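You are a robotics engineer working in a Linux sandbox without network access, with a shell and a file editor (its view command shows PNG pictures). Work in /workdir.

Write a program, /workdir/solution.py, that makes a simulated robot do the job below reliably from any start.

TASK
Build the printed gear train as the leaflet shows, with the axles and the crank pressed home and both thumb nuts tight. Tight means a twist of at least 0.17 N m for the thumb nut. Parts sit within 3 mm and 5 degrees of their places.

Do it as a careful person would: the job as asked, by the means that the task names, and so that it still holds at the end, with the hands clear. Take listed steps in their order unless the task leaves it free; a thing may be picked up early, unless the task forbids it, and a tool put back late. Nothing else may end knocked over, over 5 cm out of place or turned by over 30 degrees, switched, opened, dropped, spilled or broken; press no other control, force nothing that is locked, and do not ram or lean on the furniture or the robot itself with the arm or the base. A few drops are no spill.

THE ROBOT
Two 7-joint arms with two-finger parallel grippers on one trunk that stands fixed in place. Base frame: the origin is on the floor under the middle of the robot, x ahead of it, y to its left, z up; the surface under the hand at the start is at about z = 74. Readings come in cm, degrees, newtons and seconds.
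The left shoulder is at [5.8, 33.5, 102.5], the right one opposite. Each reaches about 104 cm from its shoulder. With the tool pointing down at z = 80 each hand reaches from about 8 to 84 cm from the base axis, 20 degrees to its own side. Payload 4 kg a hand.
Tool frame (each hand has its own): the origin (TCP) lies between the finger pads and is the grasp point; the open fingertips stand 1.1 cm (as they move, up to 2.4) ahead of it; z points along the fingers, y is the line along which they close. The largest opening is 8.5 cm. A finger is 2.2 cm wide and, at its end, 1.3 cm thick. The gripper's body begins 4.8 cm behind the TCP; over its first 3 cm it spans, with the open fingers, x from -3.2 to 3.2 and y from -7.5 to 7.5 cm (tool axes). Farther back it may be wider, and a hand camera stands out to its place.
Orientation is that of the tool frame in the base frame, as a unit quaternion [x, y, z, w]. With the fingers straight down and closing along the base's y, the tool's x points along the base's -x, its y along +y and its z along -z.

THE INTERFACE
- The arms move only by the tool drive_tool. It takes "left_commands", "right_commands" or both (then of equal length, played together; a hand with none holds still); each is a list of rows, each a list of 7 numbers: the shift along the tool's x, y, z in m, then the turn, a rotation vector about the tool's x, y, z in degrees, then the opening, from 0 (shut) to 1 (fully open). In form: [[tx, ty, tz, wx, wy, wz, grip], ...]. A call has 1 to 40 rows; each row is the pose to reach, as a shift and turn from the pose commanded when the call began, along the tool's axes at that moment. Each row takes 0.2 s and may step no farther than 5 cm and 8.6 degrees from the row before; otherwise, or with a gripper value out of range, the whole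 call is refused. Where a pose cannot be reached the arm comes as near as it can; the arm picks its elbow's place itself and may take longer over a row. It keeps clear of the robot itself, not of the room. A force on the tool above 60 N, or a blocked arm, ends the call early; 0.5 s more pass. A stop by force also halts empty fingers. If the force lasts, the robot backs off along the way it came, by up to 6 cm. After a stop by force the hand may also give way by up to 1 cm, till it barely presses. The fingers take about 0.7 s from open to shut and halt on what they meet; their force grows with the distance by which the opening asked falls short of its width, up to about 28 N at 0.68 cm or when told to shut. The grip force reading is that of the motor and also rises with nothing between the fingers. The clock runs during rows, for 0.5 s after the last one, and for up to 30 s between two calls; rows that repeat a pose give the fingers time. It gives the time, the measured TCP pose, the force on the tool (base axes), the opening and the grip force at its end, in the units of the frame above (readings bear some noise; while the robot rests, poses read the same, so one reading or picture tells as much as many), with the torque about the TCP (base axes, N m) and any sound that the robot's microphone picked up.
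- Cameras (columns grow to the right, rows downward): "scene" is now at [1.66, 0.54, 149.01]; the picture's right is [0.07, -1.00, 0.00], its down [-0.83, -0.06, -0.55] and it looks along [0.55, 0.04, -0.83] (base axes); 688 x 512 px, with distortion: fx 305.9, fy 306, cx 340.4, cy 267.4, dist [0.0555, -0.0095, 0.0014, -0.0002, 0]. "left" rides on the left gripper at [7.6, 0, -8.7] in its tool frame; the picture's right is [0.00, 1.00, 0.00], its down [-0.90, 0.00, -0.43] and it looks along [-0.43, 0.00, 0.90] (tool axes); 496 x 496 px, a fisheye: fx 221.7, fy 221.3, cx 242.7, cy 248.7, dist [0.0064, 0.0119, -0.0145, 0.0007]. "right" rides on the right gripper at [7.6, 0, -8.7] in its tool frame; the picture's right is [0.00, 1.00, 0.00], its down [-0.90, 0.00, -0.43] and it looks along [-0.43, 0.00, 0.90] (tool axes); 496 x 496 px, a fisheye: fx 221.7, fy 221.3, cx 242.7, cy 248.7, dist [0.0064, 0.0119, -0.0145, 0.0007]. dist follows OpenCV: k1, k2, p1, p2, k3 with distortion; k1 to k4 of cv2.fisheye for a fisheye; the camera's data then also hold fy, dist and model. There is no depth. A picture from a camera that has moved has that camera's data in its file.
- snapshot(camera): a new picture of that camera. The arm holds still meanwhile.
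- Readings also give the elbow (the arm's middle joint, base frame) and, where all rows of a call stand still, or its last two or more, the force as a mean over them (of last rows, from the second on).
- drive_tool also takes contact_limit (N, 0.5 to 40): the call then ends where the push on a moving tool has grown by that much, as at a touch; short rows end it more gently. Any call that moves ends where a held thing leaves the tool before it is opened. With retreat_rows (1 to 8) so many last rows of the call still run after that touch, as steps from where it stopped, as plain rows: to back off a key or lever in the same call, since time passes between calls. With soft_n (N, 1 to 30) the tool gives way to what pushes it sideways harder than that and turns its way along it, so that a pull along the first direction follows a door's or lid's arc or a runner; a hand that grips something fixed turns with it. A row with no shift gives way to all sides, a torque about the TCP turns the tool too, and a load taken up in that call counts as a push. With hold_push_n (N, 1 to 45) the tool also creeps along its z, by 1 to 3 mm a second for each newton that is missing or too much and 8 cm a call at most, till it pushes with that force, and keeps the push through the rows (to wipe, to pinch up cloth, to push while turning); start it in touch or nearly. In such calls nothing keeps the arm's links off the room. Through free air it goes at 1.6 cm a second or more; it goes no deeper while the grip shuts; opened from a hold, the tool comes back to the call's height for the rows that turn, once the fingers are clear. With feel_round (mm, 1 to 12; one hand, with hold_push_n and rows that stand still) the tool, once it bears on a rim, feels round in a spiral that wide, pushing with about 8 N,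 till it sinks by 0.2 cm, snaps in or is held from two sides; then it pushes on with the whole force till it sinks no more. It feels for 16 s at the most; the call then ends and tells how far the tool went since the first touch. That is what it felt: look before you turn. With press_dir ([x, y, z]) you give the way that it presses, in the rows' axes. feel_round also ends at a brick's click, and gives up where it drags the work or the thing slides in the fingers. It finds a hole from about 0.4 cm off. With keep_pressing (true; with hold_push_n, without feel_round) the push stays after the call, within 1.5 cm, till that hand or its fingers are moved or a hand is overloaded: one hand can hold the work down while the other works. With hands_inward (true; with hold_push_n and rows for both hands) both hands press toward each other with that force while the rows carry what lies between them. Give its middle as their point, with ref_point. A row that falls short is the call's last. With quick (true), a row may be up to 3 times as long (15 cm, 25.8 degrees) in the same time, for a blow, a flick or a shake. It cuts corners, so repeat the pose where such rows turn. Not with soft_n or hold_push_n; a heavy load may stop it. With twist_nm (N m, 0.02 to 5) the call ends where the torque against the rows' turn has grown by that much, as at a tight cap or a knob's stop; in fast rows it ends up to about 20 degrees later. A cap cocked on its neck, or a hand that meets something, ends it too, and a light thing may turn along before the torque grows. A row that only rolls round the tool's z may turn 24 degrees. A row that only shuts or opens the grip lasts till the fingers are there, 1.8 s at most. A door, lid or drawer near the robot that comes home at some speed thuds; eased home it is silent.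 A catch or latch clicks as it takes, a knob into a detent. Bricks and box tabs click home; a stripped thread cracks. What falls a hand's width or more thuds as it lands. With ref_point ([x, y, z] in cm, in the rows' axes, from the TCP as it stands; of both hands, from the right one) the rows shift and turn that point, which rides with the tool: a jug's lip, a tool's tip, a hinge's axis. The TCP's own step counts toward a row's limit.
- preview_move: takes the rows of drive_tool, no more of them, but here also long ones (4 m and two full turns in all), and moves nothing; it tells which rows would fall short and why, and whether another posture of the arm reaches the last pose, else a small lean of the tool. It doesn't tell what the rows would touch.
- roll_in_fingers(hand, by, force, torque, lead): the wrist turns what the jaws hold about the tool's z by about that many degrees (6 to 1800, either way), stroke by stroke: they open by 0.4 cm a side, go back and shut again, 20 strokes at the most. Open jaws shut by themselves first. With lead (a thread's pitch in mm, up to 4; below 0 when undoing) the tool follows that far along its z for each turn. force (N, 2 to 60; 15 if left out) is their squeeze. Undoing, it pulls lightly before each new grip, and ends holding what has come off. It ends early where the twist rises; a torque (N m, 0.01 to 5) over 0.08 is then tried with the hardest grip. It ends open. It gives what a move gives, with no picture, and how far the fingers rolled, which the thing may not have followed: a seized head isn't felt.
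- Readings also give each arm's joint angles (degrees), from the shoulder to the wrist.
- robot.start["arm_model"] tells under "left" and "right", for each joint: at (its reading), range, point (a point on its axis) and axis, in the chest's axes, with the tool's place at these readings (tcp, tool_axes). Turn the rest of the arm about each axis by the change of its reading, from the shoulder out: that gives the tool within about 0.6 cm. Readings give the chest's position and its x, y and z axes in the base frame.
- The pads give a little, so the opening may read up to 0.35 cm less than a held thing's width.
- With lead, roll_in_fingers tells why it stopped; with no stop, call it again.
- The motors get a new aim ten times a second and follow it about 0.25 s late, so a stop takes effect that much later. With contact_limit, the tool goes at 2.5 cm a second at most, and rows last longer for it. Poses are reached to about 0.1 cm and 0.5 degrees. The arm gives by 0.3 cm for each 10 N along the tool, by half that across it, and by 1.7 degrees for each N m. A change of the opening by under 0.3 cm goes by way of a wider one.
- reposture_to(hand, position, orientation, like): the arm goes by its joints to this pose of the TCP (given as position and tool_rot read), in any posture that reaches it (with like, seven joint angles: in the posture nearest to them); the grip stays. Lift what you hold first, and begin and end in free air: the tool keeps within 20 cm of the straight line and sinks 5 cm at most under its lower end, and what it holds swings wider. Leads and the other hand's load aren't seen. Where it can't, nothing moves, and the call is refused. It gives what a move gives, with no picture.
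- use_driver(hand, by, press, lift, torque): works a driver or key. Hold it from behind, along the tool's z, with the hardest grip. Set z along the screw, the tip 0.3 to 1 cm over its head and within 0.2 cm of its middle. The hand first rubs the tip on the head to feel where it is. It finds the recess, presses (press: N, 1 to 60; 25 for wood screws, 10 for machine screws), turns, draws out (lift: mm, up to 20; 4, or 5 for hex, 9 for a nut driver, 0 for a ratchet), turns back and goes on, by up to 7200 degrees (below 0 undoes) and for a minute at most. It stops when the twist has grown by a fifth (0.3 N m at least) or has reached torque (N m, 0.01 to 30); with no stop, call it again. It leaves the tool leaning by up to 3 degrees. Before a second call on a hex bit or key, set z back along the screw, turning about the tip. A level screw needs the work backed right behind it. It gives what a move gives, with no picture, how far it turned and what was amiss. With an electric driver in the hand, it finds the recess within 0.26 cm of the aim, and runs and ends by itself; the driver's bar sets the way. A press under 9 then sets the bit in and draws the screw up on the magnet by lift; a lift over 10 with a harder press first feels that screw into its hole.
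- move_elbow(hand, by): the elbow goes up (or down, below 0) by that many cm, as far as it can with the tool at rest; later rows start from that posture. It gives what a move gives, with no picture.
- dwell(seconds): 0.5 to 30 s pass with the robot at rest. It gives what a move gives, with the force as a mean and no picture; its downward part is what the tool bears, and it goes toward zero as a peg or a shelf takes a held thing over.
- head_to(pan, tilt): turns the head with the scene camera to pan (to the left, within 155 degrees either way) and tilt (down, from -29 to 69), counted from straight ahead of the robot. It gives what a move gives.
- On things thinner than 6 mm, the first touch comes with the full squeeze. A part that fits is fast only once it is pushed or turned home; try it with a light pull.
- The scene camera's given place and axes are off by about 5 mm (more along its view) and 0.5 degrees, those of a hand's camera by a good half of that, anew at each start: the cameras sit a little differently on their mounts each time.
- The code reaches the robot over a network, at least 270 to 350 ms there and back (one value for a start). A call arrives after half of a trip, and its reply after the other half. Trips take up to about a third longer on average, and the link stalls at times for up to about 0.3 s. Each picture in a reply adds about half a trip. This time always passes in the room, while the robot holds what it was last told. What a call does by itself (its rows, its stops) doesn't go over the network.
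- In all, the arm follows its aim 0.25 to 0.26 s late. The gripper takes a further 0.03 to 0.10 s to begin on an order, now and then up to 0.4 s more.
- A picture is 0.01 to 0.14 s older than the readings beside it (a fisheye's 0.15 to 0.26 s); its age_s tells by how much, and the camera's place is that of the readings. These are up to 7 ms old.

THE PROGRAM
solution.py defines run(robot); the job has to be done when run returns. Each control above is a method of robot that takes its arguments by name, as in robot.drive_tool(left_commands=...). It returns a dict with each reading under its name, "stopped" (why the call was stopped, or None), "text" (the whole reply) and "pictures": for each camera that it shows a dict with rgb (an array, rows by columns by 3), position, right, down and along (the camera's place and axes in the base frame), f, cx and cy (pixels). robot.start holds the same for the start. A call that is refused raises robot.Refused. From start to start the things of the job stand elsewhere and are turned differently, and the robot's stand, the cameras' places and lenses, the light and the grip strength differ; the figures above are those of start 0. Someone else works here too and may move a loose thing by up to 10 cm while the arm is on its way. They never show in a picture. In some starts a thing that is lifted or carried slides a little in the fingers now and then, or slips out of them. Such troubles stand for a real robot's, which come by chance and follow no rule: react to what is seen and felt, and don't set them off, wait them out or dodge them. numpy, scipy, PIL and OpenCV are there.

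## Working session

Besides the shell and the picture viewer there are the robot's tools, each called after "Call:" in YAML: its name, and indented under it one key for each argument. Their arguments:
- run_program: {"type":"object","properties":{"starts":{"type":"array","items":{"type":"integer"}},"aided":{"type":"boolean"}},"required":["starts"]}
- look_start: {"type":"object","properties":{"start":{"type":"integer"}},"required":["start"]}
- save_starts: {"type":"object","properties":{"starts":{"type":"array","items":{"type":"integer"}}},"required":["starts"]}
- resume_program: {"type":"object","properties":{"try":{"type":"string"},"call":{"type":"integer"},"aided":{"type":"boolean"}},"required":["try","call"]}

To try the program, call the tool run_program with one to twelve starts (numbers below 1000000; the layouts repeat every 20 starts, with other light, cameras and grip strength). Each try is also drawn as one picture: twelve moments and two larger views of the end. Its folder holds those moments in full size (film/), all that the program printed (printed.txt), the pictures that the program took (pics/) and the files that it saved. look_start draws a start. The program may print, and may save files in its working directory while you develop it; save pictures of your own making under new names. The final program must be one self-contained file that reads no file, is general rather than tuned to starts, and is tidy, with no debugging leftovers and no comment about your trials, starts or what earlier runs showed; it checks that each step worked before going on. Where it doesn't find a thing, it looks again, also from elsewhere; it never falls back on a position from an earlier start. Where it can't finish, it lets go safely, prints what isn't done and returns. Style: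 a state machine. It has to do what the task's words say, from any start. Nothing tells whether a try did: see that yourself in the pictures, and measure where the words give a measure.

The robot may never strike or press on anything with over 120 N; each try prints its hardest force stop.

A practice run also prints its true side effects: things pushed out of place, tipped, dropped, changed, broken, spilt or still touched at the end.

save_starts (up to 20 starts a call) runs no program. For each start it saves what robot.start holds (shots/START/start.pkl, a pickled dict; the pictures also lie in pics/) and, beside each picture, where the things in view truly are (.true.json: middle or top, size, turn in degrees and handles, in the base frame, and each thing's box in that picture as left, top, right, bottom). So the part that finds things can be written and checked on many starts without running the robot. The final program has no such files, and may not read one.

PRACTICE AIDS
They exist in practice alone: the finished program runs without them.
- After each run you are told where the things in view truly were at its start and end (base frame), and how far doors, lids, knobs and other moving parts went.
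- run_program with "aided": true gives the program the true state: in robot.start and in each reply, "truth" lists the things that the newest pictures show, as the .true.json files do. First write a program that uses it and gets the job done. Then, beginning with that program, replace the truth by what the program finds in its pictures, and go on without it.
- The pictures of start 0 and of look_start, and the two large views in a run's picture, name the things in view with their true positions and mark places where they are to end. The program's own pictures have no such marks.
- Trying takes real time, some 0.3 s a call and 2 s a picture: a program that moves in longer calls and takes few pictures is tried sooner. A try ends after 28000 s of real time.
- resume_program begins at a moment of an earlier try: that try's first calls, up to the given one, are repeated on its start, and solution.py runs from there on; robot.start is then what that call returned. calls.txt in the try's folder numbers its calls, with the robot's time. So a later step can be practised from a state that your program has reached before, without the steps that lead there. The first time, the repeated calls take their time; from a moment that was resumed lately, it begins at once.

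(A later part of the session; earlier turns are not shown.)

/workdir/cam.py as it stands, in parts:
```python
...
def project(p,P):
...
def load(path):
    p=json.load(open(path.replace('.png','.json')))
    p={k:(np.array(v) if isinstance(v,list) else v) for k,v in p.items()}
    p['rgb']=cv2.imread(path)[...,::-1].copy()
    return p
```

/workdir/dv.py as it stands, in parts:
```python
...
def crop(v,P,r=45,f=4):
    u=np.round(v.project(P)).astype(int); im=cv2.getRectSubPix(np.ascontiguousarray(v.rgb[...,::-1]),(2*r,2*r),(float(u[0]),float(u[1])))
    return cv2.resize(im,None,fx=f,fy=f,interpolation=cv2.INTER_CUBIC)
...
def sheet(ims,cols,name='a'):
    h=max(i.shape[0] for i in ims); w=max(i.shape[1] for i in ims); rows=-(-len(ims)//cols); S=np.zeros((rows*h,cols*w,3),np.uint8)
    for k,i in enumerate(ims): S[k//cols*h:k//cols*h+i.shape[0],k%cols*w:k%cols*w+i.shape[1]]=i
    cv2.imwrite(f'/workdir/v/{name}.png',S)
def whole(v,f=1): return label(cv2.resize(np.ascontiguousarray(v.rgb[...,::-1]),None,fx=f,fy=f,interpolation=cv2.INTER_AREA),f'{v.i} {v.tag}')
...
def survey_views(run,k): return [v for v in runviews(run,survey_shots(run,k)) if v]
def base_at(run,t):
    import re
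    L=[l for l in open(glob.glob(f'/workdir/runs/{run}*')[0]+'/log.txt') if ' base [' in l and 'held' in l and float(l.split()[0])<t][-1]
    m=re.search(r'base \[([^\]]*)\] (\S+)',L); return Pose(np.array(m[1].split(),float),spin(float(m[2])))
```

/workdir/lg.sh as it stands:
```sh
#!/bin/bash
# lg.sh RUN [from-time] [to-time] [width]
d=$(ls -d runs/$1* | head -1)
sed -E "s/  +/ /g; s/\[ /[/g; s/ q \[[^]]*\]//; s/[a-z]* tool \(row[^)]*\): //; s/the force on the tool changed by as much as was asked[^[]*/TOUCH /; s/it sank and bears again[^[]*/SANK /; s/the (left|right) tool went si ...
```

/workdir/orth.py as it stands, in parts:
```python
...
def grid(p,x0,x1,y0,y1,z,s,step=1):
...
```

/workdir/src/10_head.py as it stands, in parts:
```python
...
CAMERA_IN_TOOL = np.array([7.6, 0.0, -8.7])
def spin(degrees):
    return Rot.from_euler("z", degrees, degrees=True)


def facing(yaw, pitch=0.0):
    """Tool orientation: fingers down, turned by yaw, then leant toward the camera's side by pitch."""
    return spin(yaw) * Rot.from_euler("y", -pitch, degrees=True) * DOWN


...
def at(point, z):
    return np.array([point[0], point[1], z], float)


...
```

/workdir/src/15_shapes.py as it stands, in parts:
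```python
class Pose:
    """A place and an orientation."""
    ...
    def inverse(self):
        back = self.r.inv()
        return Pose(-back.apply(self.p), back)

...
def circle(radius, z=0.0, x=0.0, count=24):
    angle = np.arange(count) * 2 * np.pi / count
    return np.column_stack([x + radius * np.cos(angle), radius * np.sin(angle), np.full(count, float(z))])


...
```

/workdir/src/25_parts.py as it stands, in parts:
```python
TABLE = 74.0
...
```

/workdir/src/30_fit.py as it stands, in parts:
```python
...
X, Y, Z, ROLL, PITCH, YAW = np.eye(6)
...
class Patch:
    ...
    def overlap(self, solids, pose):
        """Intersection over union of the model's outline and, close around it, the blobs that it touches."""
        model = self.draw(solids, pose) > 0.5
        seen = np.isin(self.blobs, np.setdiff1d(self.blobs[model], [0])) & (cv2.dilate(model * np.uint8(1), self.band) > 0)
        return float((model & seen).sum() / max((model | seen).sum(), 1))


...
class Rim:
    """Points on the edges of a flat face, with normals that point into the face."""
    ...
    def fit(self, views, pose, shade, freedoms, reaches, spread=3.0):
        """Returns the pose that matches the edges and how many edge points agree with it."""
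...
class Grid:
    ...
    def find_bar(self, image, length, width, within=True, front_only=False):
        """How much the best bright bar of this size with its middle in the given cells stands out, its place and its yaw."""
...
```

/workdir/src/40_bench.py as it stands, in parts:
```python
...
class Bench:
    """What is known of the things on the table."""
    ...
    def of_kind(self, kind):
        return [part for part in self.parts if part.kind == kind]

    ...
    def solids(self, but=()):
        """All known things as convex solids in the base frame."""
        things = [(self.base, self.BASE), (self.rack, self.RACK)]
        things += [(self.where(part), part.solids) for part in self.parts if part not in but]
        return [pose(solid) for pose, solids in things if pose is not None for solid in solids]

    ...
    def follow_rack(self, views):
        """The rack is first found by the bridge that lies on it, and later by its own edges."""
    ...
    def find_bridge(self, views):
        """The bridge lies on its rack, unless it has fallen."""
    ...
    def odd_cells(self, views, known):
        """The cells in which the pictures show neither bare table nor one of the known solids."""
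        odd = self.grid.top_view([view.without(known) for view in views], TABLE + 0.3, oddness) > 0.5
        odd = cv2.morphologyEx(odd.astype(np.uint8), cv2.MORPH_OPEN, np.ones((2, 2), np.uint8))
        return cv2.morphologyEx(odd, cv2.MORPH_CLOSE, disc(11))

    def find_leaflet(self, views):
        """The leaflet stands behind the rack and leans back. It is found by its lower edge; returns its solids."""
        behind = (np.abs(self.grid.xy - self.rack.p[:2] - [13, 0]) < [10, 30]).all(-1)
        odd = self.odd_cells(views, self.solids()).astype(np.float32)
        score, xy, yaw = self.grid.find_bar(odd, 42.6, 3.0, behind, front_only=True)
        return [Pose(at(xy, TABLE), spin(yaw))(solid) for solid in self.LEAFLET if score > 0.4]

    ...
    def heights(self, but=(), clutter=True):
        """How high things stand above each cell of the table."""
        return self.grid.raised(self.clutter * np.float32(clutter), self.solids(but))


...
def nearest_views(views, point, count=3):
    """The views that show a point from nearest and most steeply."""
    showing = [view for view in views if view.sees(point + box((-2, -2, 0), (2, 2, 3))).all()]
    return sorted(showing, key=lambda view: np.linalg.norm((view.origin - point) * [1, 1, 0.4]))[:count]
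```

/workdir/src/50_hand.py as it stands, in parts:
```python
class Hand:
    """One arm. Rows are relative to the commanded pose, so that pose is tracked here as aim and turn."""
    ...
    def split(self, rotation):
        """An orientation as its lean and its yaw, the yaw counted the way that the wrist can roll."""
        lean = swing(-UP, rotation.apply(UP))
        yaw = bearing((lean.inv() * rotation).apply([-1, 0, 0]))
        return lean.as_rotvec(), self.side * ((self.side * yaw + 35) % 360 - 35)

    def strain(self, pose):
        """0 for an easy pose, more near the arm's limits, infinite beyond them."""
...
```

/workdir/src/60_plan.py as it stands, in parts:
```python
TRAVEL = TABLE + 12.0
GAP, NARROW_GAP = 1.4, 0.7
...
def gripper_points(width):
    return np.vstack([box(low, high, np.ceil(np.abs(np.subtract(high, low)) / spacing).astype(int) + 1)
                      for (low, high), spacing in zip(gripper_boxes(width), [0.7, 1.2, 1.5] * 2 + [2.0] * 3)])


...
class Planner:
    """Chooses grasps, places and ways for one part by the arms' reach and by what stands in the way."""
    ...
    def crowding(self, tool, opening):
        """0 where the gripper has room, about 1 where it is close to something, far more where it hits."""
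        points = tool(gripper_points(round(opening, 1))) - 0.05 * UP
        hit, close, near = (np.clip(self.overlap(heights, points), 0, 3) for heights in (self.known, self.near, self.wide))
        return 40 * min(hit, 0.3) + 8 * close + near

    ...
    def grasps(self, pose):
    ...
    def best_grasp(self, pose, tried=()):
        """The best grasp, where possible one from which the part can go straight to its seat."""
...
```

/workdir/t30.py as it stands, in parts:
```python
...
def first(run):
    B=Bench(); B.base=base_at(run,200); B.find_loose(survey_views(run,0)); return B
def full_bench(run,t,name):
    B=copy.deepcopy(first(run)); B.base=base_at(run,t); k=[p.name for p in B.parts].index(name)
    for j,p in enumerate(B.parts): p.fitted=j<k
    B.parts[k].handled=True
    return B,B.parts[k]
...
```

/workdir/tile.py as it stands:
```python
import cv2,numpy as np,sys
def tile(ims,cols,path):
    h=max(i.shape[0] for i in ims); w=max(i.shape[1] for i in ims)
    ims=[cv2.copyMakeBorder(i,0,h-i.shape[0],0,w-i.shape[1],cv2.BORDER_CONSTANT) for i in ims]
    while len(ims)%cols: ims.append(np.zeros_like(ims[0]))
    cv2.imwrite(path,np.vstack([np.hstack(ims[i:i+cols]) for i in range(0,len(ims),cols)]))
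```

View /workdir/runs/022_start131/film.png

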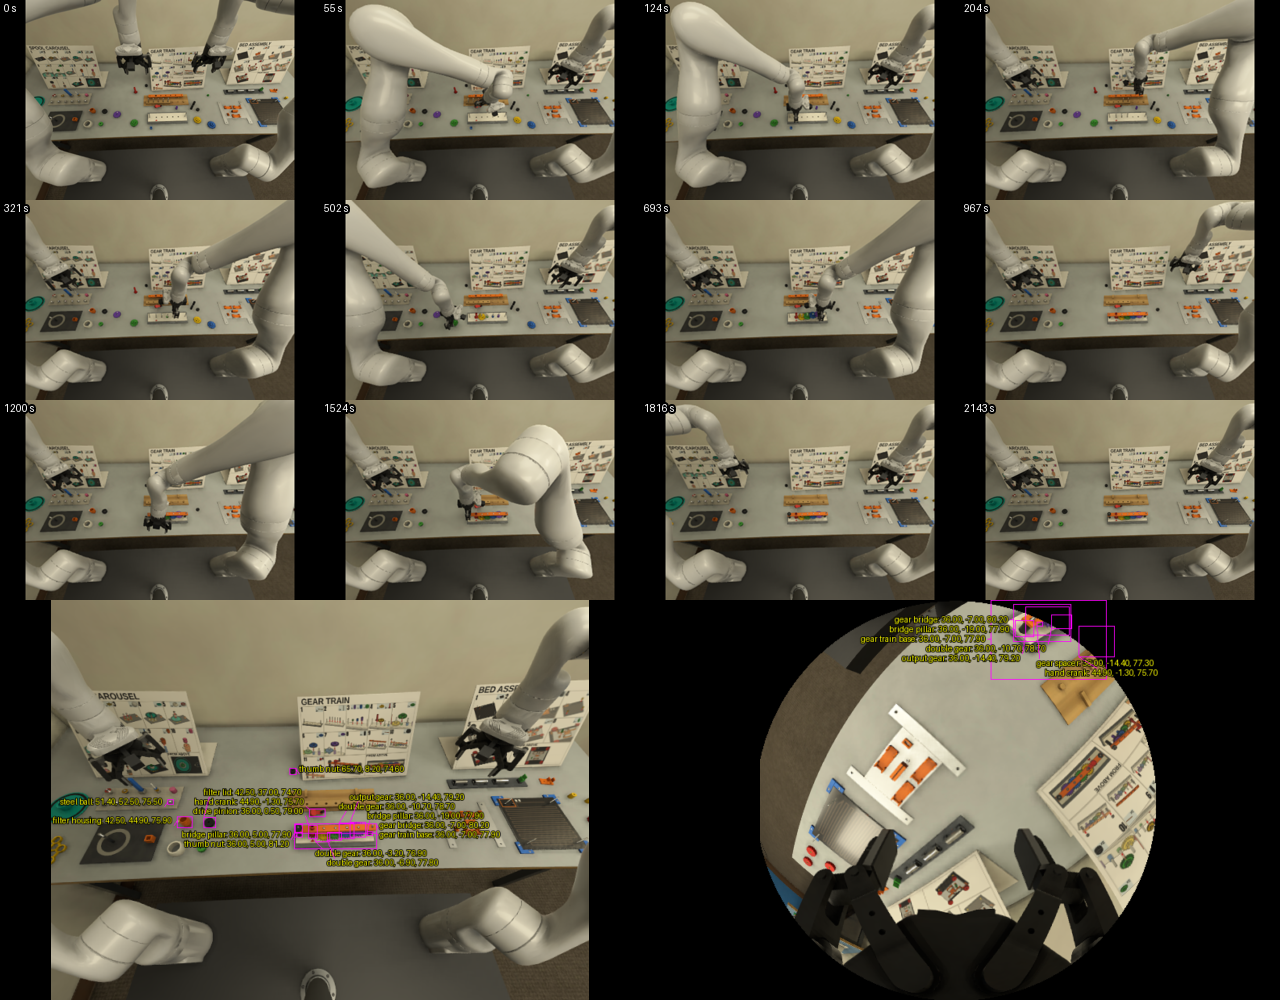

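```bash
cd /workdir && cat t30.py t34.py dv.py
```

```text
from t19 import *
import functools
@functools.lru_cache(None)
def first(run):
    B=Bench(); B.base=base_at(run,200); B.find_loose(survey_views(run,0)); return B
def full_bench(run,t,name):
    B=copy.deepcopy(first(run)); B.base=base_at(run,t); k=[p.name for p in B.parts].index(name)
    for j,p in enumerate(B.parts): p.fitted=j<k
    B.parts[k].handled=True
    return B,B.parts[k]
if __name__=='__main__':
  for s,t in ((93,1200),(93,1330),(93,1480)):
    run=f'020_start{s}'; c=[c for c in inspects(run) if c['t']<t][-1]
    V=[v for v in runviews(run,c['idx']) if v]; B,part=full_bench(run,c['t'],c['name'])
    pt=c['pt']; views=B.unhidden(part,V,pt); r,o=B.match(part,views,pt); print('resting',r(part.middle),r.tilt,o, (B.heights([part],False)[B.grid.footprint(r(part.points))]>0).mean())
    pose,ov=B.examine(part,V,pt); print('examine',pose(part.middle),pose.tilt,ov,c['true'])
    point=fit_outline(views,part,Pose(pt-part.middle),[X,Y,Z],reach=1.5)[0](part.middle)
    for st in [r,Pose(point-part.middle)]:
        f,o=fit_outline(views,part,st,[X,Y,Z,ROLL,PITCH,YAW],reach=.7); g=B.right_way_up(part,views,f); pts=g(part.points)
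        print('  free',f(part.middle),round(f.tilt),np.mean(o).round(3),'->',round(g.tilt),(pts[:,2]-TABLE).min().round(2),(pts[:,2]-TABLE-B.support(part)[B.grid.index(pts)]).min().round(2))
from t30 import *
st=pickle.load(open(sorted(glob.glob('shots/*/start.pkl'))[0],'rb')); H=[Hand(NS(start=st),n) for n in('left','right')]
for run,name in (('021_start118','crank'),('021_start117','bridge'),('021_start106','pillar 1'),('021_start111','thumb nut 1'),('021_start118','pillar 1')):
    B,p=full_bench(run,1000,name); pl=Planner(B,H,p); g=pl.best_grasp(p.pose); pts=g.tool(gripper_points(round(g.hold.width+GAP,1)))
    ov=TABLE+pl.near[B.grid.index(pts)]-pts[:,2]; 
    print(run,name,p.pose(p.middle),round(p.pose.tilt),g.hand.name,g.hold,round(g.pitch),round(180-g.tool.tilt),g.direct,round(g.cost,1),'strain',round(g.hand.strain(g.tool),1),[round(pl.overlap(h,pts),2) for h in(pl.known,pl.near,pl.wide)],g.tool.inverse()(pts[ov.argmax()]))
ims=[]
for run in ('021_start118','021_start111','021_start106','021_start117'):
    B=first(run); ims.append(cv2.resize(cv2.applyColorMap((B.heights()*10).clip(0,255).astype(np.uint8)[::-1,::-1].copy(),cv2.COLORMAP_JET),(630,390)))
sheet(ims,2)
import sys,glob,pickle,types,numpy as np,cv2
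sys.path.insert(0,'/workdir')
from tile import tile
np.set_printoptions(precision=2,suppress=True,linewidth=200)
exec(''.join(open(f).read() for f in sorted(glob.glob('/workdir/src/[0-9]*.py'))))
class NS:
    def __init__(s,**k): s.__dict__.update(k)
def pks(run):
    d=glob.glob(f'/workdir/runs/{run}')[0]; import os
    if os.path.exists(d+'/shots.pkl'): return pickle.load(open(d+'/shots.pkl','rb'))
    S=[]; f=open(d+'/shots.pks','rb')
    while True:
        try: p=pickle.load(f)
        except EOFError: return S
        p['rgb']=cv2.imdecode(p['rgb'],1); S.append(p)
def views(run,mounts=None,only=None):
    V=[]; H={h:NS(name=h,mount=np.zeros(6) if mounts is None else mounts[h],bias=np.zeros(3) if mounts is None else mounts.get('bias',np.zeros(3))) for h in('left','right')}
    for i,p in enumerate(pks(run)):
        if p['hand']=='scene': continue
        if only and not only(i,p): V.append(None); continue
        h=H.get(p['hand'])
        h.width,h.pose=p['width'],Pose(p['tcp'],Rot.from_quat(p['quat']))
        v=View(p,h); v.tag=p['tag']; v.truth=p['truth']; v.i=i; v.p=p; V.append(v)
    return V
DATA=['010_start8','010_start17']+['011_start%d'%s for s in(21,22,23,24,25,27,29,31,34,38,39)]
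def crop(v,P,r=45,f=4):
    u=np.round(v.project(P)).astype(int); im=cv2.getRectSubPix(np.ascontiguousarray(v.rgb[...,::-1]),(2*r,2*r),(float(u[0]),float(u[1])))
    return cv2.resize(im,None,fx=f,fy=f,interpolation=cv2.INTER_CUBIC)
def label(im,t): cv2.putText(im,str(t),(4,16),0,.5,(0,0,255),1); return im
M=pickle.load(open('/workdir/mounts.pkl','rb'))
P={p.name:p for p in parts_in_order()}
def which(t):
    n=t['name'];h=t['size'][2]
    if 'spacer' in n: return {0.9:'green spacer',1.8:'blue spacer',2.7:'purple spacer'}.get(h)
    return {'bridge pillar':'pillar 1','drive pinion':'pinion','output gear':'output gear','gear bridge':'bridge','steel axle':'axle 1'}.get(n)
def overlay(v,part,pose,r=45,f=4,mask=False):
    u=np.round(v.project(pose(part.middle))).astype(int); im=crop(v,pose(part.middle),r,f)
    if mask:
        m=(paint(v.balanced(),part.colour)*255*(0.4+0.6*v.valid)+40*~v.valid).clip(0,255).astype(np.uint8)
        im=cv2.cvtColor(cv2.resize(cv2.getRectSubPix(m,(2*r,2*r),(float(u[0]),float(u[1]))),None,fx=f,fy=f,interpolation=cv2.INTER_NEAREST),cv2.COLOR_GRAY2BGR)
    for s in part.solids:
        uv=(v.project(pose(s))-u+r)*f-.5
        cv2.polylines(im,[cv2.convexHull(np.round(uv*16).astype(np.int32))],True,(255,0,255),1,cv2.LINE_AA,4)
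    return im
def runviews(run,only=None):
    import re
    d=glob.glob(f'/workdir/runs/{run}*')[0]
    l=[x for x in open(d+'/log.txt') if 'mounts' in x]
    m=None
    if l:
        a=re.findall(r'\[([^\]]*)\]',l[0].split('mounts')[1]); m={h:np.array(x.split(),float) for h,x in zip(('left','right'),a)}
        if len(a)>2: m['bias']=np.array(a[2].split(),float)
    return views(d.split('/')[-1],m,(lambda i,p:i in only) if only is not None else None)
def sheet(ims,cols,name='a'):
    h=max(i.shape[0] for i in ims); w=max(i.shape[1] for i in ims); rows=-(-len(ims)//cols); S=np.zeros((rows*h,cols*w,3),np.uint8)
    for k,i in enumerate(ims): S[k//cols*h:k//cols*h+i.shape[0],k%cols*w:k%cols*w+i.shape[1]]=i
    cv2.imwrite(f'/workdir/v/{name}.png',S)
def whole(v,f=1): return label(cv2.resize(np.ascontiguousarray(v.rgb[...,::-1]),None,fx=f,fy=f,interpolation=cv2.INTER_AREA),f'{v.i} {v.tag}')
def survey_shots(run,k):
    import re
    L=open(glob.glob(f'/workdir/runs/{run}*')[0]+'/log.txt').read().split('\n'); out=[];cur=None
    for l in L:
        if '== survey' in l: cur=[]; out.append(cur)
        m=re.search(r'snap (\d+) \w+ survey',l)
        if m: cur.append(int(m[1]))
    return out if k is None else out[k]
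def survey_views(run,k): return [v for v in runviews(run,survey_shots(run,k)) if v]
def base_at(run,t):
    import re
    L=[l for l in open(glob.glob(f'/workdir/runs/{run}*')[0]+'/log.txt') if ' base [' in l and 'held' in l and float(l.split()[0])<t][-1]
    m=re.search(r'base \[([^\]]*)\] (\S+)',L); return Pose(np.array(m[1].split(),float),spin(float(m[2])))
```

```bash
cd /workdir && ./lg.sh 022_start129 1255 1410 230 | head -90; ./lg.sh 022_start129 1410 2600 200 | grep -E "LOOSE|TROUBLE|found|== (screw|tighten|check|resume|pick|offer)|TWIST|CHECK" | head -70
```

```text
1292.3 r roll_in_fingers {'by': 720, 'torque': 0.25, 'lead': 1.0} [36.6 -13.4 83.2] F [-0.5 -0.2 0. ] M [-0.02 0.01 -0.01] w 3.54 ['fingers rolled: 720.0', 'strokes: 5']
1295.5 r 10 [36.64 -13.4 83.21] F [0.9 -1. 0.5] M [0.05 0.04 -0.02] w 3.54 
1296.6 r 1 [36.57 -13.35 83.28] F [0.1 -1. 0.5] M [0.02 -0.03 -0.01] w 3.54 
1297.7 r 1 {cl: 4} [36.57 -13.44 83.35] F [0.3 -1.5 0.1] M [0.05 0.05 -0.01] w 3.54 
1346.9 r roll_in_fingers {'by': 720, 'torque': 0.25, 'lead': 1.0} [36.62 -13.38 83.19] F [-0.3 -0.2 0.2] M [0. -0.05 0.02] w 3.54 ['fingers rolled: 720.0', 'strokes: 5']
1350.0 r 10 [36.63 -13.36 83.15] F [-0.7 1.5 0.5] M [0. -0.02 0.01] w 3.54 
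1351.2 r 1 [36.66 -13.36 83.22] F [0.5 -0.5 0. ] M [0.01 0.05 0.02] w 3.54 
1352.3 r 1 {cl: 4} [36.51 -13.46 83.4 ] F [-0.3 -0.2 -0.3] M [-0.03 0.02 0. ] w 3.54 
1373.7 r roll_in_fingers {'by': 720, 'torque': 0.25, 'lead': 1.0} [36.59 -13.41 83.38] F [0.2 -0.8 -0.2] M [0.03 -0.01 0.01] w 3.69 it turns too hard, or the strokes slip, at about 0.24 N m ['fingers rolled: 240.0', 'strokes: 3']
1376.7 r 9 [36.6 -13.39 83.42] F [-1.4 0. 0.2] M [0.02 -0.07 0.02] w 3.69 
1379.2 r 6 [36.62 -13.33 83.4 ] F [0.7 0.7 0.3] M [-0.02 0.02 0.01] w 3.69 
1379.2 !! TROUBLE Misplaced the thumb nut 2 does not run down
1379.2 == recover thumb nut 2
1380.7 r 2 [36.6 -13.4 83.35] F [-0.4 -0.1 -0.1] M [0.02 -0.02 0.02] w 4.76 
1382.0 r 2 [36.56 -13.5 86.03] F [-0.1 0.3 0. ] M [0. -0.03 0.06] w 4.76 
1382.0 == inspect thumb nut 2
1384.7 r 9 [53.27 -42.22 85.93] F [0.8 -0.3 -0.4] M [0. 0.03 -0.04] w 4.76 
1384.7 snap 105 right inspect thumb nut 2
1389.2 r 15 [51.53 -34.19 85.96] F [-0.6 0.7 -0.6] M [-0.01 -0.01 -0.01] w 8.51 
1389.2 snap 106 right inspect thumb nut 2
1393.8 r 15 [55.88 -31.18 86.02] F [0.6 -0.2 0.9] M [-0.03 0.01 -0.01] w 8.51 
1393.8 snap 107 right inspect thumb nut 2
1398.2 r 15 [58.89 -35.51 86.03] F [0.1 -0.4 -0.7] M [0.01 0.02 -0.01] w 8.51 
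1398.2 snap 108 right inspect thumb nut 2
1402.8 r 15 [54.55 -38.53 85.99] F [-0.2 0.3 -0.1] M [0.04 -0.02 0.04] w 8.51 
1402.8 snap 109 right inspect thumb nut 2
1402.8 !! TROUBLE Absent the thumb nut 2 is not where it was taken to be
1402.8 found [55.23 -34.85 74.6 ] 0.0 0.0 true None
1402.8 == recover thumb nut 2
1404.8 r 2 [54.55 -38.53 85.97] F [0.7 0.1 0.5] M [-0.02 -0.02 -0.02] w 8.51 
1404.8 == survey thumb nut 2
1406.3 r 2 [54.54 -38.52 85.97] F [0.2 0.1 0.2] M [-0.02 0. 0.04] w 8.51 
1406.3 snap 110 right survey thumb nut 2
1475.5 LOOSE thumb nut 2 [27.57 1.85 74.6 ] 0 0 0.5
1475.5 LOOSE crank [48.48 -4.13 75. ] 0 98 0.89
1517.0 !! TROUBLE Absent the thumb nut 2 is not where it was taken to be
1517.0 found [27.57 1.85 74.6 ] 0.0 0.0 true None
1584.1 LOOSE thumb nut 2 [47.43 41.93 74.6 ] 0 0 0.45
1584.1 LOOSE crank [48.46 -4.14 75. ] 0 98 0.88
1633.0 !! TROUBLE Absent the thumb nut 2 is not where it was taken to be
1633.0 found [47.43 41.93 74.6 ] 0.0 0.0 true None
1702.9 LOOSE thumb nut 2 [27.17 5.37 74.6 ] 0 0 0.47
1702.9 LOOSE crank [48.47 -4.14 75. ] 0 97 0.86
1753.6 !! TROUBLE Absent the thumb nut 2 is not where it was taken to be
1753.6 found [27.17 5.37 74.6 ] 0.0 0.0 true None
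1821.0 LOOSE thumb nut 2 [60.91 -52.83 74.6 ] 0 0 0.35
1821.0 LOOSE crank [48.48 -4.13 75. ] 0 98 0.88
1865.6 !! TROUBLE Absent the thumb nut 2 is not where it was taken to be
1865.6 found [60.91 -52.83 74.6 ] 0.0 0.0 true None
1942.1 LOOSE thumb nut 2 [36.98 11.72 74.6 ] 0 0 0.54
1942.1 LOOSE crank [48.49 -4.14 75. ] 0 98 0.88
1982.5 !! TROUBLE Absent the thumb nut 2 is not where it was taken to be
1982.5 found [36.98 11.72 74.6 ] 0.0 0.0 true None
2050.7 LOOSE thumb nut 2 [26.72 26.69 74.6 ] 0 0 0.47
2050.7 LOOSE crank [48.48 -4.16 75. ] 0 97 0.86
2097.0 !! TROUBLE Absent the thumb nut 2 is not where it was taken to be
2097.0 found [26.72 26.69 74.6 ] 0.0 0.0 true None
2173.4 LOOSE thumb nut 2 [61.49 -49.39 74.6 ] 0 0 0.35
2173.4 LOOSE crank [48.48 -4.15 75. ] 0 98 0.88
2227.6 !! TROUBLE Absent the thumb nut 2 is not where it was taken to be
2227.6 found [61.49 -49.39 74.6 ] 0.0 0.0 true None
2304.7 LOOSE thumb nut 2 [27.13 -2.24 74.6 ] 0 0 0.47
2304.7 LOOSE crank [48.48 -4.14 75. ] 0 98 0.87
2347.3 !! TROUBLE Absent the thumb nut 2 is not where it was taken to be
2347.3 found [27.13 -2.24 74.6 ] 0.0 0.0 true None
2413.3 LOOSE thumb nut 2 [36.57 -13.4 81.29] 37 137 0.85
2413.3 LOOSE crank [48.48 -4.17 75. ] 0 97 0.85
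2450.1 found [36.57 -13.45 81.15] 0.0 -79.0 true None
2450.1 == resume thumb nut 2
2464.6 == screw thumb nut 2
2482.2 == tighten thumb nut 2
2495.0 TWISTS [0.21 0.09 0.14 0.2 0.2 0.2 ]
2495.0 == check thumb nut 2
2499.9 CHECK thumb nut 2 [0.1 0.91]
2511.1 found [48.48 -4.13 75. ] 0.0 96.3 true None
2511.1 == pick crank
2519.1 == offer crank
2534.2 == check crank
2537.3 CHECK crank [-0.17 0.93]
```

```bash
cd /workdir && ./lg.sh 022_start131 1790 1935 200 | grep -v survey | tail -42; cat > t35.py <<'E'
from t34h import *
run='022_start131'; B,p=full_bench(run,1000,'thumb nut 1'); p.handled=False; pl=Planner(B,H,p); print(p.pose.p, B.rack.p)
L=B.find_leaflet(survey_views(run,0)); print(np.vstack(L).min(0),np.vstack(L).max(0))
G=sorted(pl.grasps(p.pose),key=lambda g:g.cost)
for g in G[:12]:
    pts=g.tool(gripper_points(round(g.hold.width+GAP,1)))
    print(g.hand.name,round(g.hand.split(g.tool.r)[1]),round(g.pitch),round(g.cost,1),'strain',round(g.hand.strain(g.tool),1),[round(pl.overlap(h,pts),2) for h in(pl.known,pl.near,pl.wide)])
g=pl.best_grasp(p.pose); print('best',g.hand.name,round(g.hand.split(g.tool.r)[1]),round(g.pitch),g.cost)
pt=p.pose(p.middle)
for yaw in range(0,360,45):
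  r=facing(yaw); print(yaw,[(round(g.hand.strain(q),1),round(pl.crowding(q,3.75),1)) for share in (1,.7,.4,0) for q in [Pose(at(pt-share*r.apply(CAMERA_IN_TOOL),TRAVEL),r)]])
hm=cv2.resize(cv2.applyColorMap((B.heights()*10).clip(0,255).astype(np.uint8)[::-1,::-1].copy(),cv2.COLORMAP_JET),(840,520))
V=survey_views(run,0); v=nearest_views(V,pt,1)[0]; im=whole(v)
for s in L:
    cv2.polylines(im,[cv2.convexHull(np.round(v.project(s)).astype(np.int32))],True,(255,0,255),1)
sheet([hm,im,crop(v,pt,80,3)],2)
E
cat > t34h.py <<'E'
from t30 import *
st=pickle.load(open(sorted(glob.glob('shots/*/start.pkl'))[0],'rb')); H=[Hand(NS(start=st),n) for n in('left','right')]
E
python3 t35.py
```

```text
1848.9 LOOSE thumb nut 2 [65.69 8.21 74.6 ] 0 0 0.45
1848.9 LOOSE crank [45.03 -0.08 75. ] 0 -88 0.81
1848.9 cpu 15.0
1848.9 == choose thumb nut 2
1848.9 == find thumb nut 2
1867.5 r 22 [46.09 -45.92 98.05] F [0.7 -0.2 -0.4] M [0.02 0.03 -0.02] w 8.53 
1867.5 == find_standing thumb nut 2
1870.8 l 12 [65.67 15.75 86.07] F [0.1 0.2 -0.1] M [-0.04 0. 0.02] w 3.72 
1870.8 snap 226 left find_standing thumb nut 2
1875.4 l 14 [65.74 8.34 78.71] F [-1.3 -0.4 1.9] M [-0.02 -0.27 -0.12] w 3.72 
1875.4 snap 227 left find_standing thumb nut 2
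1875.4 !! TROUBLE Lost the thumb nut 2 has moved
1875.4 found [65.77 8.32 74.6 ] 0.0 0.0 true None
1875.4 == recover thumb nut 2
1877.6 l 2 [65.77 8.41 78.66] F [-1.7 -0.1 0.2] M [-0.04 -0.13 -0.03] w 4.76 
1879.4 l 5 [65.81 8.37 85.94] F [-0.8 -0.1 -0.8] M [0.02 0.04 0.04] w 4.76 
1884.1 l 19 [45.1 30.04 96.06] F [0.6 -0.1 0.3] M [-0.03 0.01 0. ] w 8.55 
1886.9 l 7 [45.05 6.9 96.02] F [-0.7 -0.2 0.2] M [0.01 -0.02 -0.01] w 8.55 
1890.5 l 11 [46.14 45.99 98. ] F [0. -0.4 0.6] M [-0.01 -0.01 -0.02] w 8.55 
1892.6 r 6 [44.94 -30.02 96.03] F [-0.1 -0.5 0.3] M [0.01 -0.04 0. ] w 8.53 
1895.6 r 7 [44.99 -7.04 95.92] F [1.1 -0.1 0.5] M [0. -0.04 0. ] w 8.53 
1899.2 r 7 [57.06 -30.06 96.08] F [0.2 0.9 0.3] M [-0.03 0.07 0.02] w 8.53 
1902.2 r 7 [57. -6.89 95.9 ] F [-0.4 -0.2 0. ] M [-0.04 -0.02 -0.01] w 8.53 
1904.9 r 6 [43.05 -9.66 88.94] F [-0.3 0.5 -0.5] M [-0.01 0.02 0.01] w 8.53 
1910.4 r 20 [30.07 -4.85 88.94] F [0.6 0.6 0.4] M [0. -0.01 0. ] w 8.53 
1911.8 r 3 [28.79 -4.36 88.98] F [-0.3 0.3 -0.1] M [-0.01 0.02 -0.03] w 8.53 
1917.7 r 22 [46.09 -45.94 98.09] F [-0.6 -0.4 -0.3] M [0. -0.01 -0.01] w 8.53 
1920.0 l 6 [57.01 29.96 95.89] F [0.6 -0.5 -0.2] M [-0.01 0.01 -0.03] w 8.55 
1923.0 l 7 [56.88 6.94 96.11] F [0.5 -0.5 -0.1] M [0. 0.01 -0.01] w 8.55 
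1925.5 l 6 [43.06 -4.36 89.05] F [0.6 -0.1 0.8] M [-0.01 -0.02 0.01] w 8.55 
1930.9 l 20 [30.11 -9.04 89.05] F [-0.4 0.9 -0.6] M [-0.05 -0.02 0.01] w 8.55 
1932.3 l 3 [28.79 -9.54 89.07] F [0.4 -0.3 -0.4] M [-0.03 0. 0.01] w 8.55 
1932.3 base (array([35.98, -7. , 74. ]), -90.06) mounts [-0.091 0.022 -0.232 0.093 0.047 -0.217] [0.102 -0.006 0.035 0.13 0.029 0.254] [0.07 0.05 0. ]
1932.3 LOOSE thumb nut 2 [65.68 8.22 74.6 ] 0 0 0.44
1932.3 LOOSE crank [45.01 -0.18 75.2 ] 28 -82 0.83
1932.3 cpu 16.4
1932.3 == choose thumb nut 2
1932.3 == find thumb nut 2
1932.3 == inspect thumb nut 2
1932.3 !! TROUBLE Absent the thumb nut 2 cannot be looked at
1932.3 found [65.68 8.22 74.6 ] 0.0 0.0 true None
1932.3 == recover thumb nut 2
[65.69  8.21 74.  ] [53.95 -6.95 74.  ]
[ 60.09 -40.85  74.  ] [77.3   2.48 99.95]
left 90 -30 2.7 strain 0.0 [-0.37, -0.37, 0.07]
left 75 -30 3.1 strain 0.2 [-0.37, -0.37, 0.31]
left 255 15 3.6 strain 1.6 [-0.38, -0.38, 0.69]
left 270 15 3.7 strain 1.8 [-0.38, -0.38, 0.58]
left 105 -30 4.4 strain 0.1 [-0.37, 0.03, 1.05]
left 270 0 5.0 strain 1.8 [-0.39, -0.39, 7.81]
left 60 -30 5.8 strain 1.3 [-0.37, 0.03, 1.05]
left 60 -15 9.2 strain 0.5 [-0.38, 0.55, 2.2]
left 120 -30 10.2 strain 0.3 [-0.37, 0.58, 2.31]
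left 240 15 10.4 strain 1.7 [-0.38, 0.55, 2.2]
left 75 -15 10.4 strain 0.2 [-0.38, 0.71, 2.87]
left 45 -15 13.9 strain 1.3 [-0.38, 0.94, 11.31]
best left 270 0 5.200844461056854
0 [(inf, np.float64(27.0)), (np.float64(2.7), np.float64(27.0)), (np.float64(2.0), np.float64(27.0)), (np.float64(1.1), np.float64(7.0))]
45 [(np.float64(1.7), np.float64(0.0)), (np.float64(1.4), np.float64(0.0)), (np.float64(1.0), np.float64(0.0)), (np.float64(0.6), np.float64(6.2))]
90 [(0.0, np.float64(0.0)), (0.0, np.float64(0.0)), (0.0, np.float64(0.0)), (np.float64(0.2), np.float64(0.0))]
135 [(0.5, np.float64(0.0)), (0.5, np.float64(0.0)), (0.5, np.float64(2.1)), (np.float64(0.7), np.float64(27.0))]
180 [(1.0, np.float64(0.0)), (0.9, np.float64(0.0)), (0.9, np.float64(0.0)), (np.float64(1.1), np.float64(7.0))]
225 [(1.4, np.float64(0.0)), (1.4, np.float64(6.1)), (1.4, np.float64(6.6)), (np.float64(1.6), np.float64(6.2))]
270 [(np.float64(3.2), np.float64(27.0)), (np.float64(2.8), np.float64(27.0)), (np.float64(2.5), np.float64(27.0)), (np.float64(2.0), np.float64(0.0))]
315 [(inf, np.float64(27.0)), (inf, np.float64(27.0)), (inf, np.float64(7.4)), (inf, np.float64(0.0))]
```

View /workdir/v/a.png

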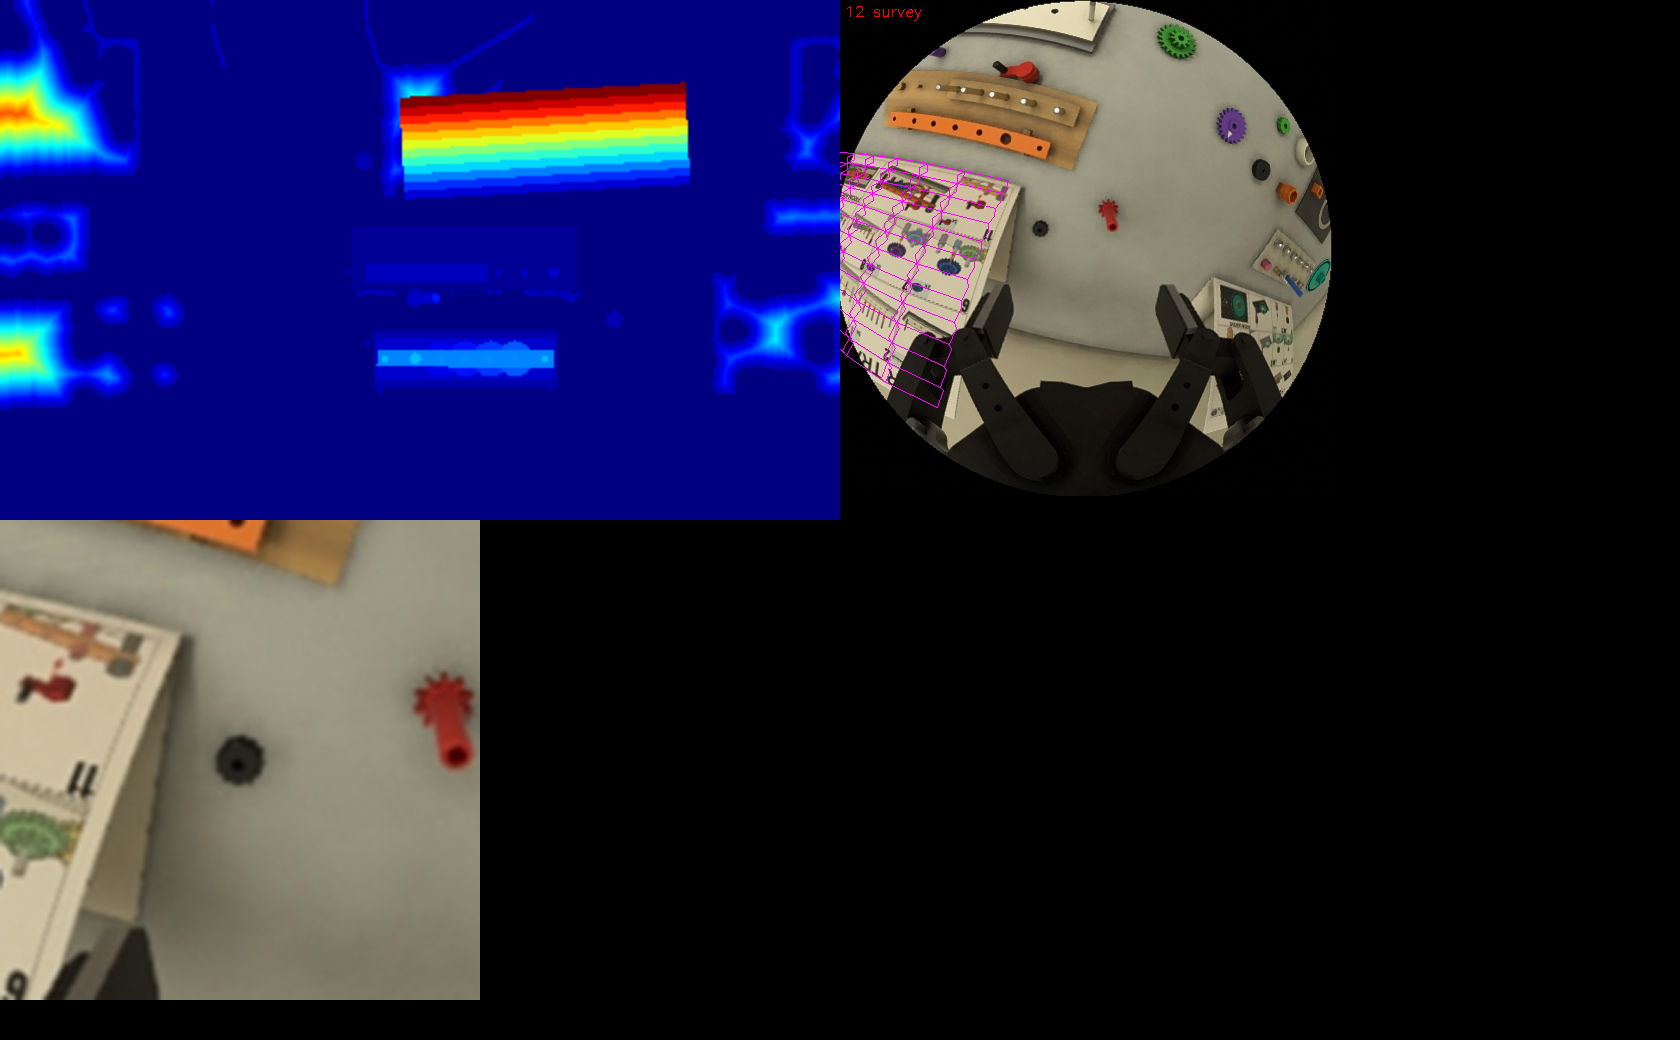

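```bash
cd /workdir && cat > t36.py <<'E'
from t34h import *
def leaf(B,views):
    behind = (np.abs(B.grid.xy - B.rack.p[:2] - [13, 0]) < [10, 30]).all(-1)
    odd = B.odd_cells(views, B.solids()).astype(np.float32)
    return B.grid.find_bar(odd, 42.6, 3.0, behind, front_only=True)
RIM=Rim(42.0,29.7,0,[])
TILT=Pose((0,-1.0,0),Rot.from_euler('x',60,degrees=True))*Pose((0,14.85,0))
if __name__=='__main__':
  run='022_start131'; ims=[]
  for k in (0,1,2,3,9,10):
    V=survey_views(run,k); B=Bench(); B.base=base_at(run,200); B.rack=first(run).rack
    s,xy,yaw=leaf(B,V); pose=Pose(at(xy,TABLE),spin(yaw))*TILT; out=[]
    for shade in (brightness,orangeness):
        q,n=RIM.fit(V,pose,shade,[X,Y,YAW],(3,2,1.2,.6,.3)); o=q*TILT.inverse(); out.append((o.p[:2],round(o.yaw,1),n))
    print(k,round(s,2),xy,yaw,out)
    if k==0:
        for v in V:
            if v.i in (2,3,4,5,11,12):
                im=whole(v)
                for u in v.project(q(RIM.points)): cv2.circle(im,tuple(np.round(u).astype(int)),1,(255,0,255),-1)
                ims.append(im)
  sheet(ims,3)
E
python3 t36.py; grep -o '"name": "[^"]*"' shots/*/pics/*scene*.true.json | cut -d: -f3 | sort | uniq -c | sort -rn | head -40
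```

```text
0 0.75 [ 62.7 -19.5] -87.0 [(array([ 62.52, -16.83]), -87.5, 276), (array([ 67.12, -20.95]), -80.4, 27)]
1 0.84 [ 62.4 -16.2] -87.0 [(array([ 62.41, -16.91]), -87.2, 144), (array([ 66.51, -19.23]), -78.5, 28)]
2 0.8 [ 62.4 -16.8] -87.0 [(array([ 62.43, -17.12]), -87.4, 143), (array([ 66.77, -20.56]), -79.7, 20)]
3 0.75 [ 62.4 -16.2] -88.0 [(array([ 62.41, -16.81]), -87.3, 153), (array([ 66.49, -20.04]), -79.6, 26)]
9 0.81 [ 62.4 -15.9] -87.0 [(array([ 62.46, -17.24]), -87.5, 171), (array([ 66.45, -20.03]), -79.7, 24)]
10 0.78 [ 62.7 -16.2] -88.0 [(array([ 62.75, -16.66]), -88.3, 131), (array([ 66.96, -19.69]), -80.6, 26)]
     80  "steel axle"
     60  "gear spacer"
     60  "double gear"
     40  "bridge pillar"
     20  "output gear"
     20  "gear train base"
     20  "gear bridge"
     20  "drive pinion"
```

View /workdir/v/a.png

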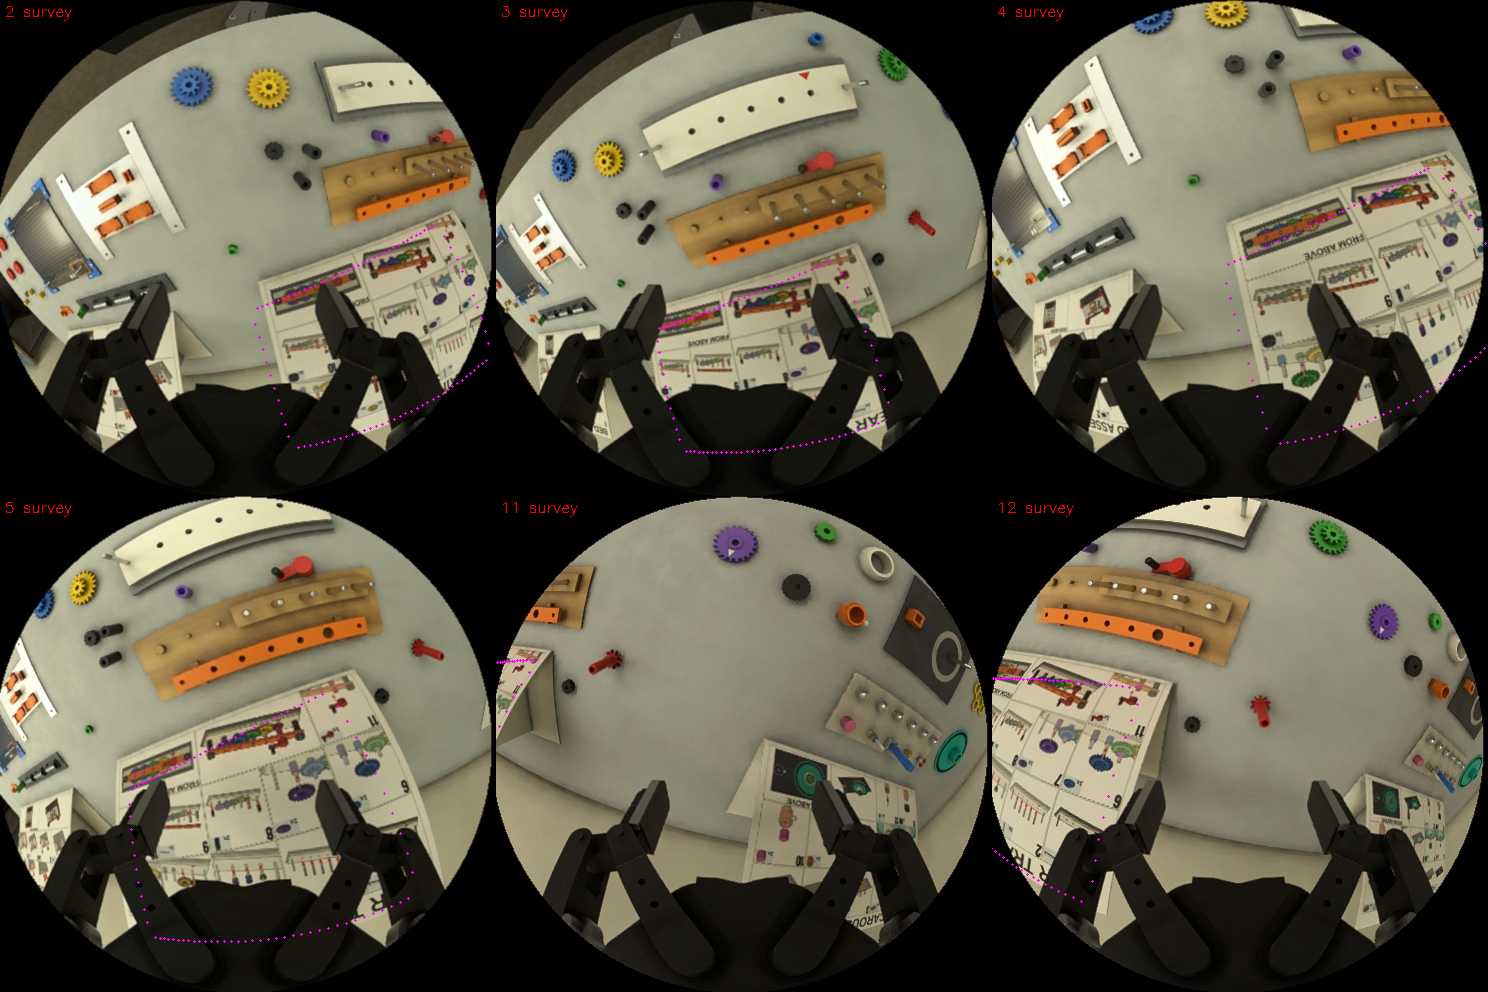

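```bash
cd /workdir && cat > t37.py <<'E'
from t36 import *
import time
ims=[]
for d in sorted(glob.glob('runs/02[012]_*'),key=lambda d:int(d.split('start')[1])%20):
    run=d.split('/')[1]; V=survey_views(run,0); B=Bench(); B.base=base_at(run,300); B.of_kind('bridge')[0].pose=B.find_bridge(V); B.follow_rack(V)
    s,xy,yaw=leaf(B,V); pose=Pose(at(xy,TABLE),spin(yaw))*TILT; t=time.time()
    q,n=RIM.fit(V,pose,brightness,[X,Y,YAW],(3,2,1.2,.6,.3),10.); o=q*TILT.inverse()
    print(run,int(d.split('start')[1])%20,round(s,2),xy,yaw,'->',o.p[:2],round(o.yaw,1),n,round(time.time()-t,1),flush=True)
    if run.startswith('022'):
        v=[v for v in V if v.i in (5,12)]; v=min(v,key=lambda v:abs(v.origin[1]-o.p[1])); im=whole(v)
        for u in v.project(q(RIM.points)): cv2.circle(im,tuple(np.round(u).astype(int)),1,(255,0,255),-1)
        ims.append(im[100:450])
sheet(ims,4)
E
python3 t37.py
```

```text
022_start120 0 0.71 [76.5 15.6] -94.0 -> [76.67 15.12] -94.8 129 0.6
020_start80 0 0.79 [76.2 15.9] -94.0 -> [76.74 15.06] -94.9 126 0.7
021_start100 0 0.68 [76.2 15. ] -94.0 -> [76.64 15.12] -94.8 154 0.8
021_start101 1 0.78 [66.9 11.4] -93.0 -> [67.22 10.68] -94.4 219 0.9
020_start81 1 0.72 [66.9 10.8] -93.0 -> [67.21 10.51] -94.4 203 0.8
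022_start122 2 0.74 [ 67.8 -21. ] -91.0 -> [ 67.95 -21.65] -90.4 250 0.9
020_start82 2 0.77 [ 67.8 -21.6] -90.0 -> [ 67.91 -21.65] -90.2 297 0.9
020_start83 3 0.7 [68.7  5.7] -72.0 -> [68.71  5.86] -72.7 190 0.7
022_start123 3 0.8 [68.7  6. ] -72.0 -> [68.67  5.81] -72.8 201 1.0
021_start104 4 0.84 [66.3 12.6] -95.0 -> [66.92 12.21] -95.2 178 0.8
022_start125 5 0.79 [72.3 13.2] -99.0 -> [72.95 12.36] -99.1 236 1.0
022_start126 6 0.7 [78.6 -3.6] -91.0 -> [79.49 -4.5 ] -90.0 217 1.0
021_start106 6 0.66 [78.9 -4.2] -90.0 -> [79.58 -4.55] -89.8 259 0.9
022_start127 7 0.77 [78.9 -0. ] -87.0 -> [79.12 -0.86] -88.5 146 0.9
021_start108 8 0.85 [ 77.7 -12.3] -85.0 -> [ 77.85 -12.45] -85.8 248 0.8
022_start129 9 0.74 [72.  -1.8] -95.0 -> [72.65 -2.09] -96.4 194 1.0
021_start110 10 0.73 [61.2  2.4] -90.0 -> [61.48  1.79] -90.7 236 0.8
021_start111 11 0.86 [ 62.7 -16.8] -88.0 -> [ 62.56 -16.83] -87.5 247 0.8
022_start131 11 0.79 [ 62.7 -19.2] -87.0 -> [ 62.52 -16.83] -87.5 277 0.8
022_start132 12 0.71 [73.8 -3.3] -91.0 -> [73.71 -3.92] -91.2 191 0.8
020_start92 12 0.79 [73.8 -3.3] -91.0 -> [73.76 -3.41] -90.8 166 0.8
020_start93 13 0.75 [70.2  5.7] -89.0 -> [70.26  5.05] -88.7 327 0.9
021_start113 13 0.73 [70.2  6.3] -89.0 -> [70.2  5.2] -88.6 308 1.0
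021_start114 14 0.76 [75.6 15.3] -96.0 -> [76.17 14.28] -96.1 311 0.8
020_start94 14 0.74 [75.9 14.7] -96.0 -> [76.11 14.27] -96.1 286 0.8
022_start135 15 0.68 [66.9 -9. ] -87.0 -> [67.08 -9.45] -88.0 262 0.9
020_start95 15 0.72 [67.2 -9. ] -88.0 -> [67.01 -9.42] -88.1 340 0.8
022_start136 16 0.79 [ 68.7 -11.7] -92.0 -> [ 68.93 -11.84] -93.0 226 0.8
020_start96 16 0.75 [ 68.7 -11.7] -92.0 -> [ 68.85 -11.95] -93.1 172 1.0
021_start117 17 0.75 [62.7  6. ] -98.0 -> [63.19  5.31] -99.2 228 1.0
020_start97 17 0.79 [63.   6.9] -99.0 -> [63.23  5.3 ] -99.2 223 0.8
022_start138 18 0.75 [77.4  1.5] -92.0 -> [77.97  1.16] -93.0 252 1.1
020_start98 18 0.74 [77.4  1.8] -92.0 -> [77.95  1.23] -93.3 263 1.0
021_start118 18 0.75 [77.7  1.8] -93.0 -> [77.76  1.31] -93.4 146 0.8
020_start99 19 0.72 [81.3  3.6] -96.0 -> [81.88  3.37] -97.0 242 0.8
021_start119 19 0.72 [81.   3.3] -96.0 -> [81.61  2.47] -97.0 276 0.9
```

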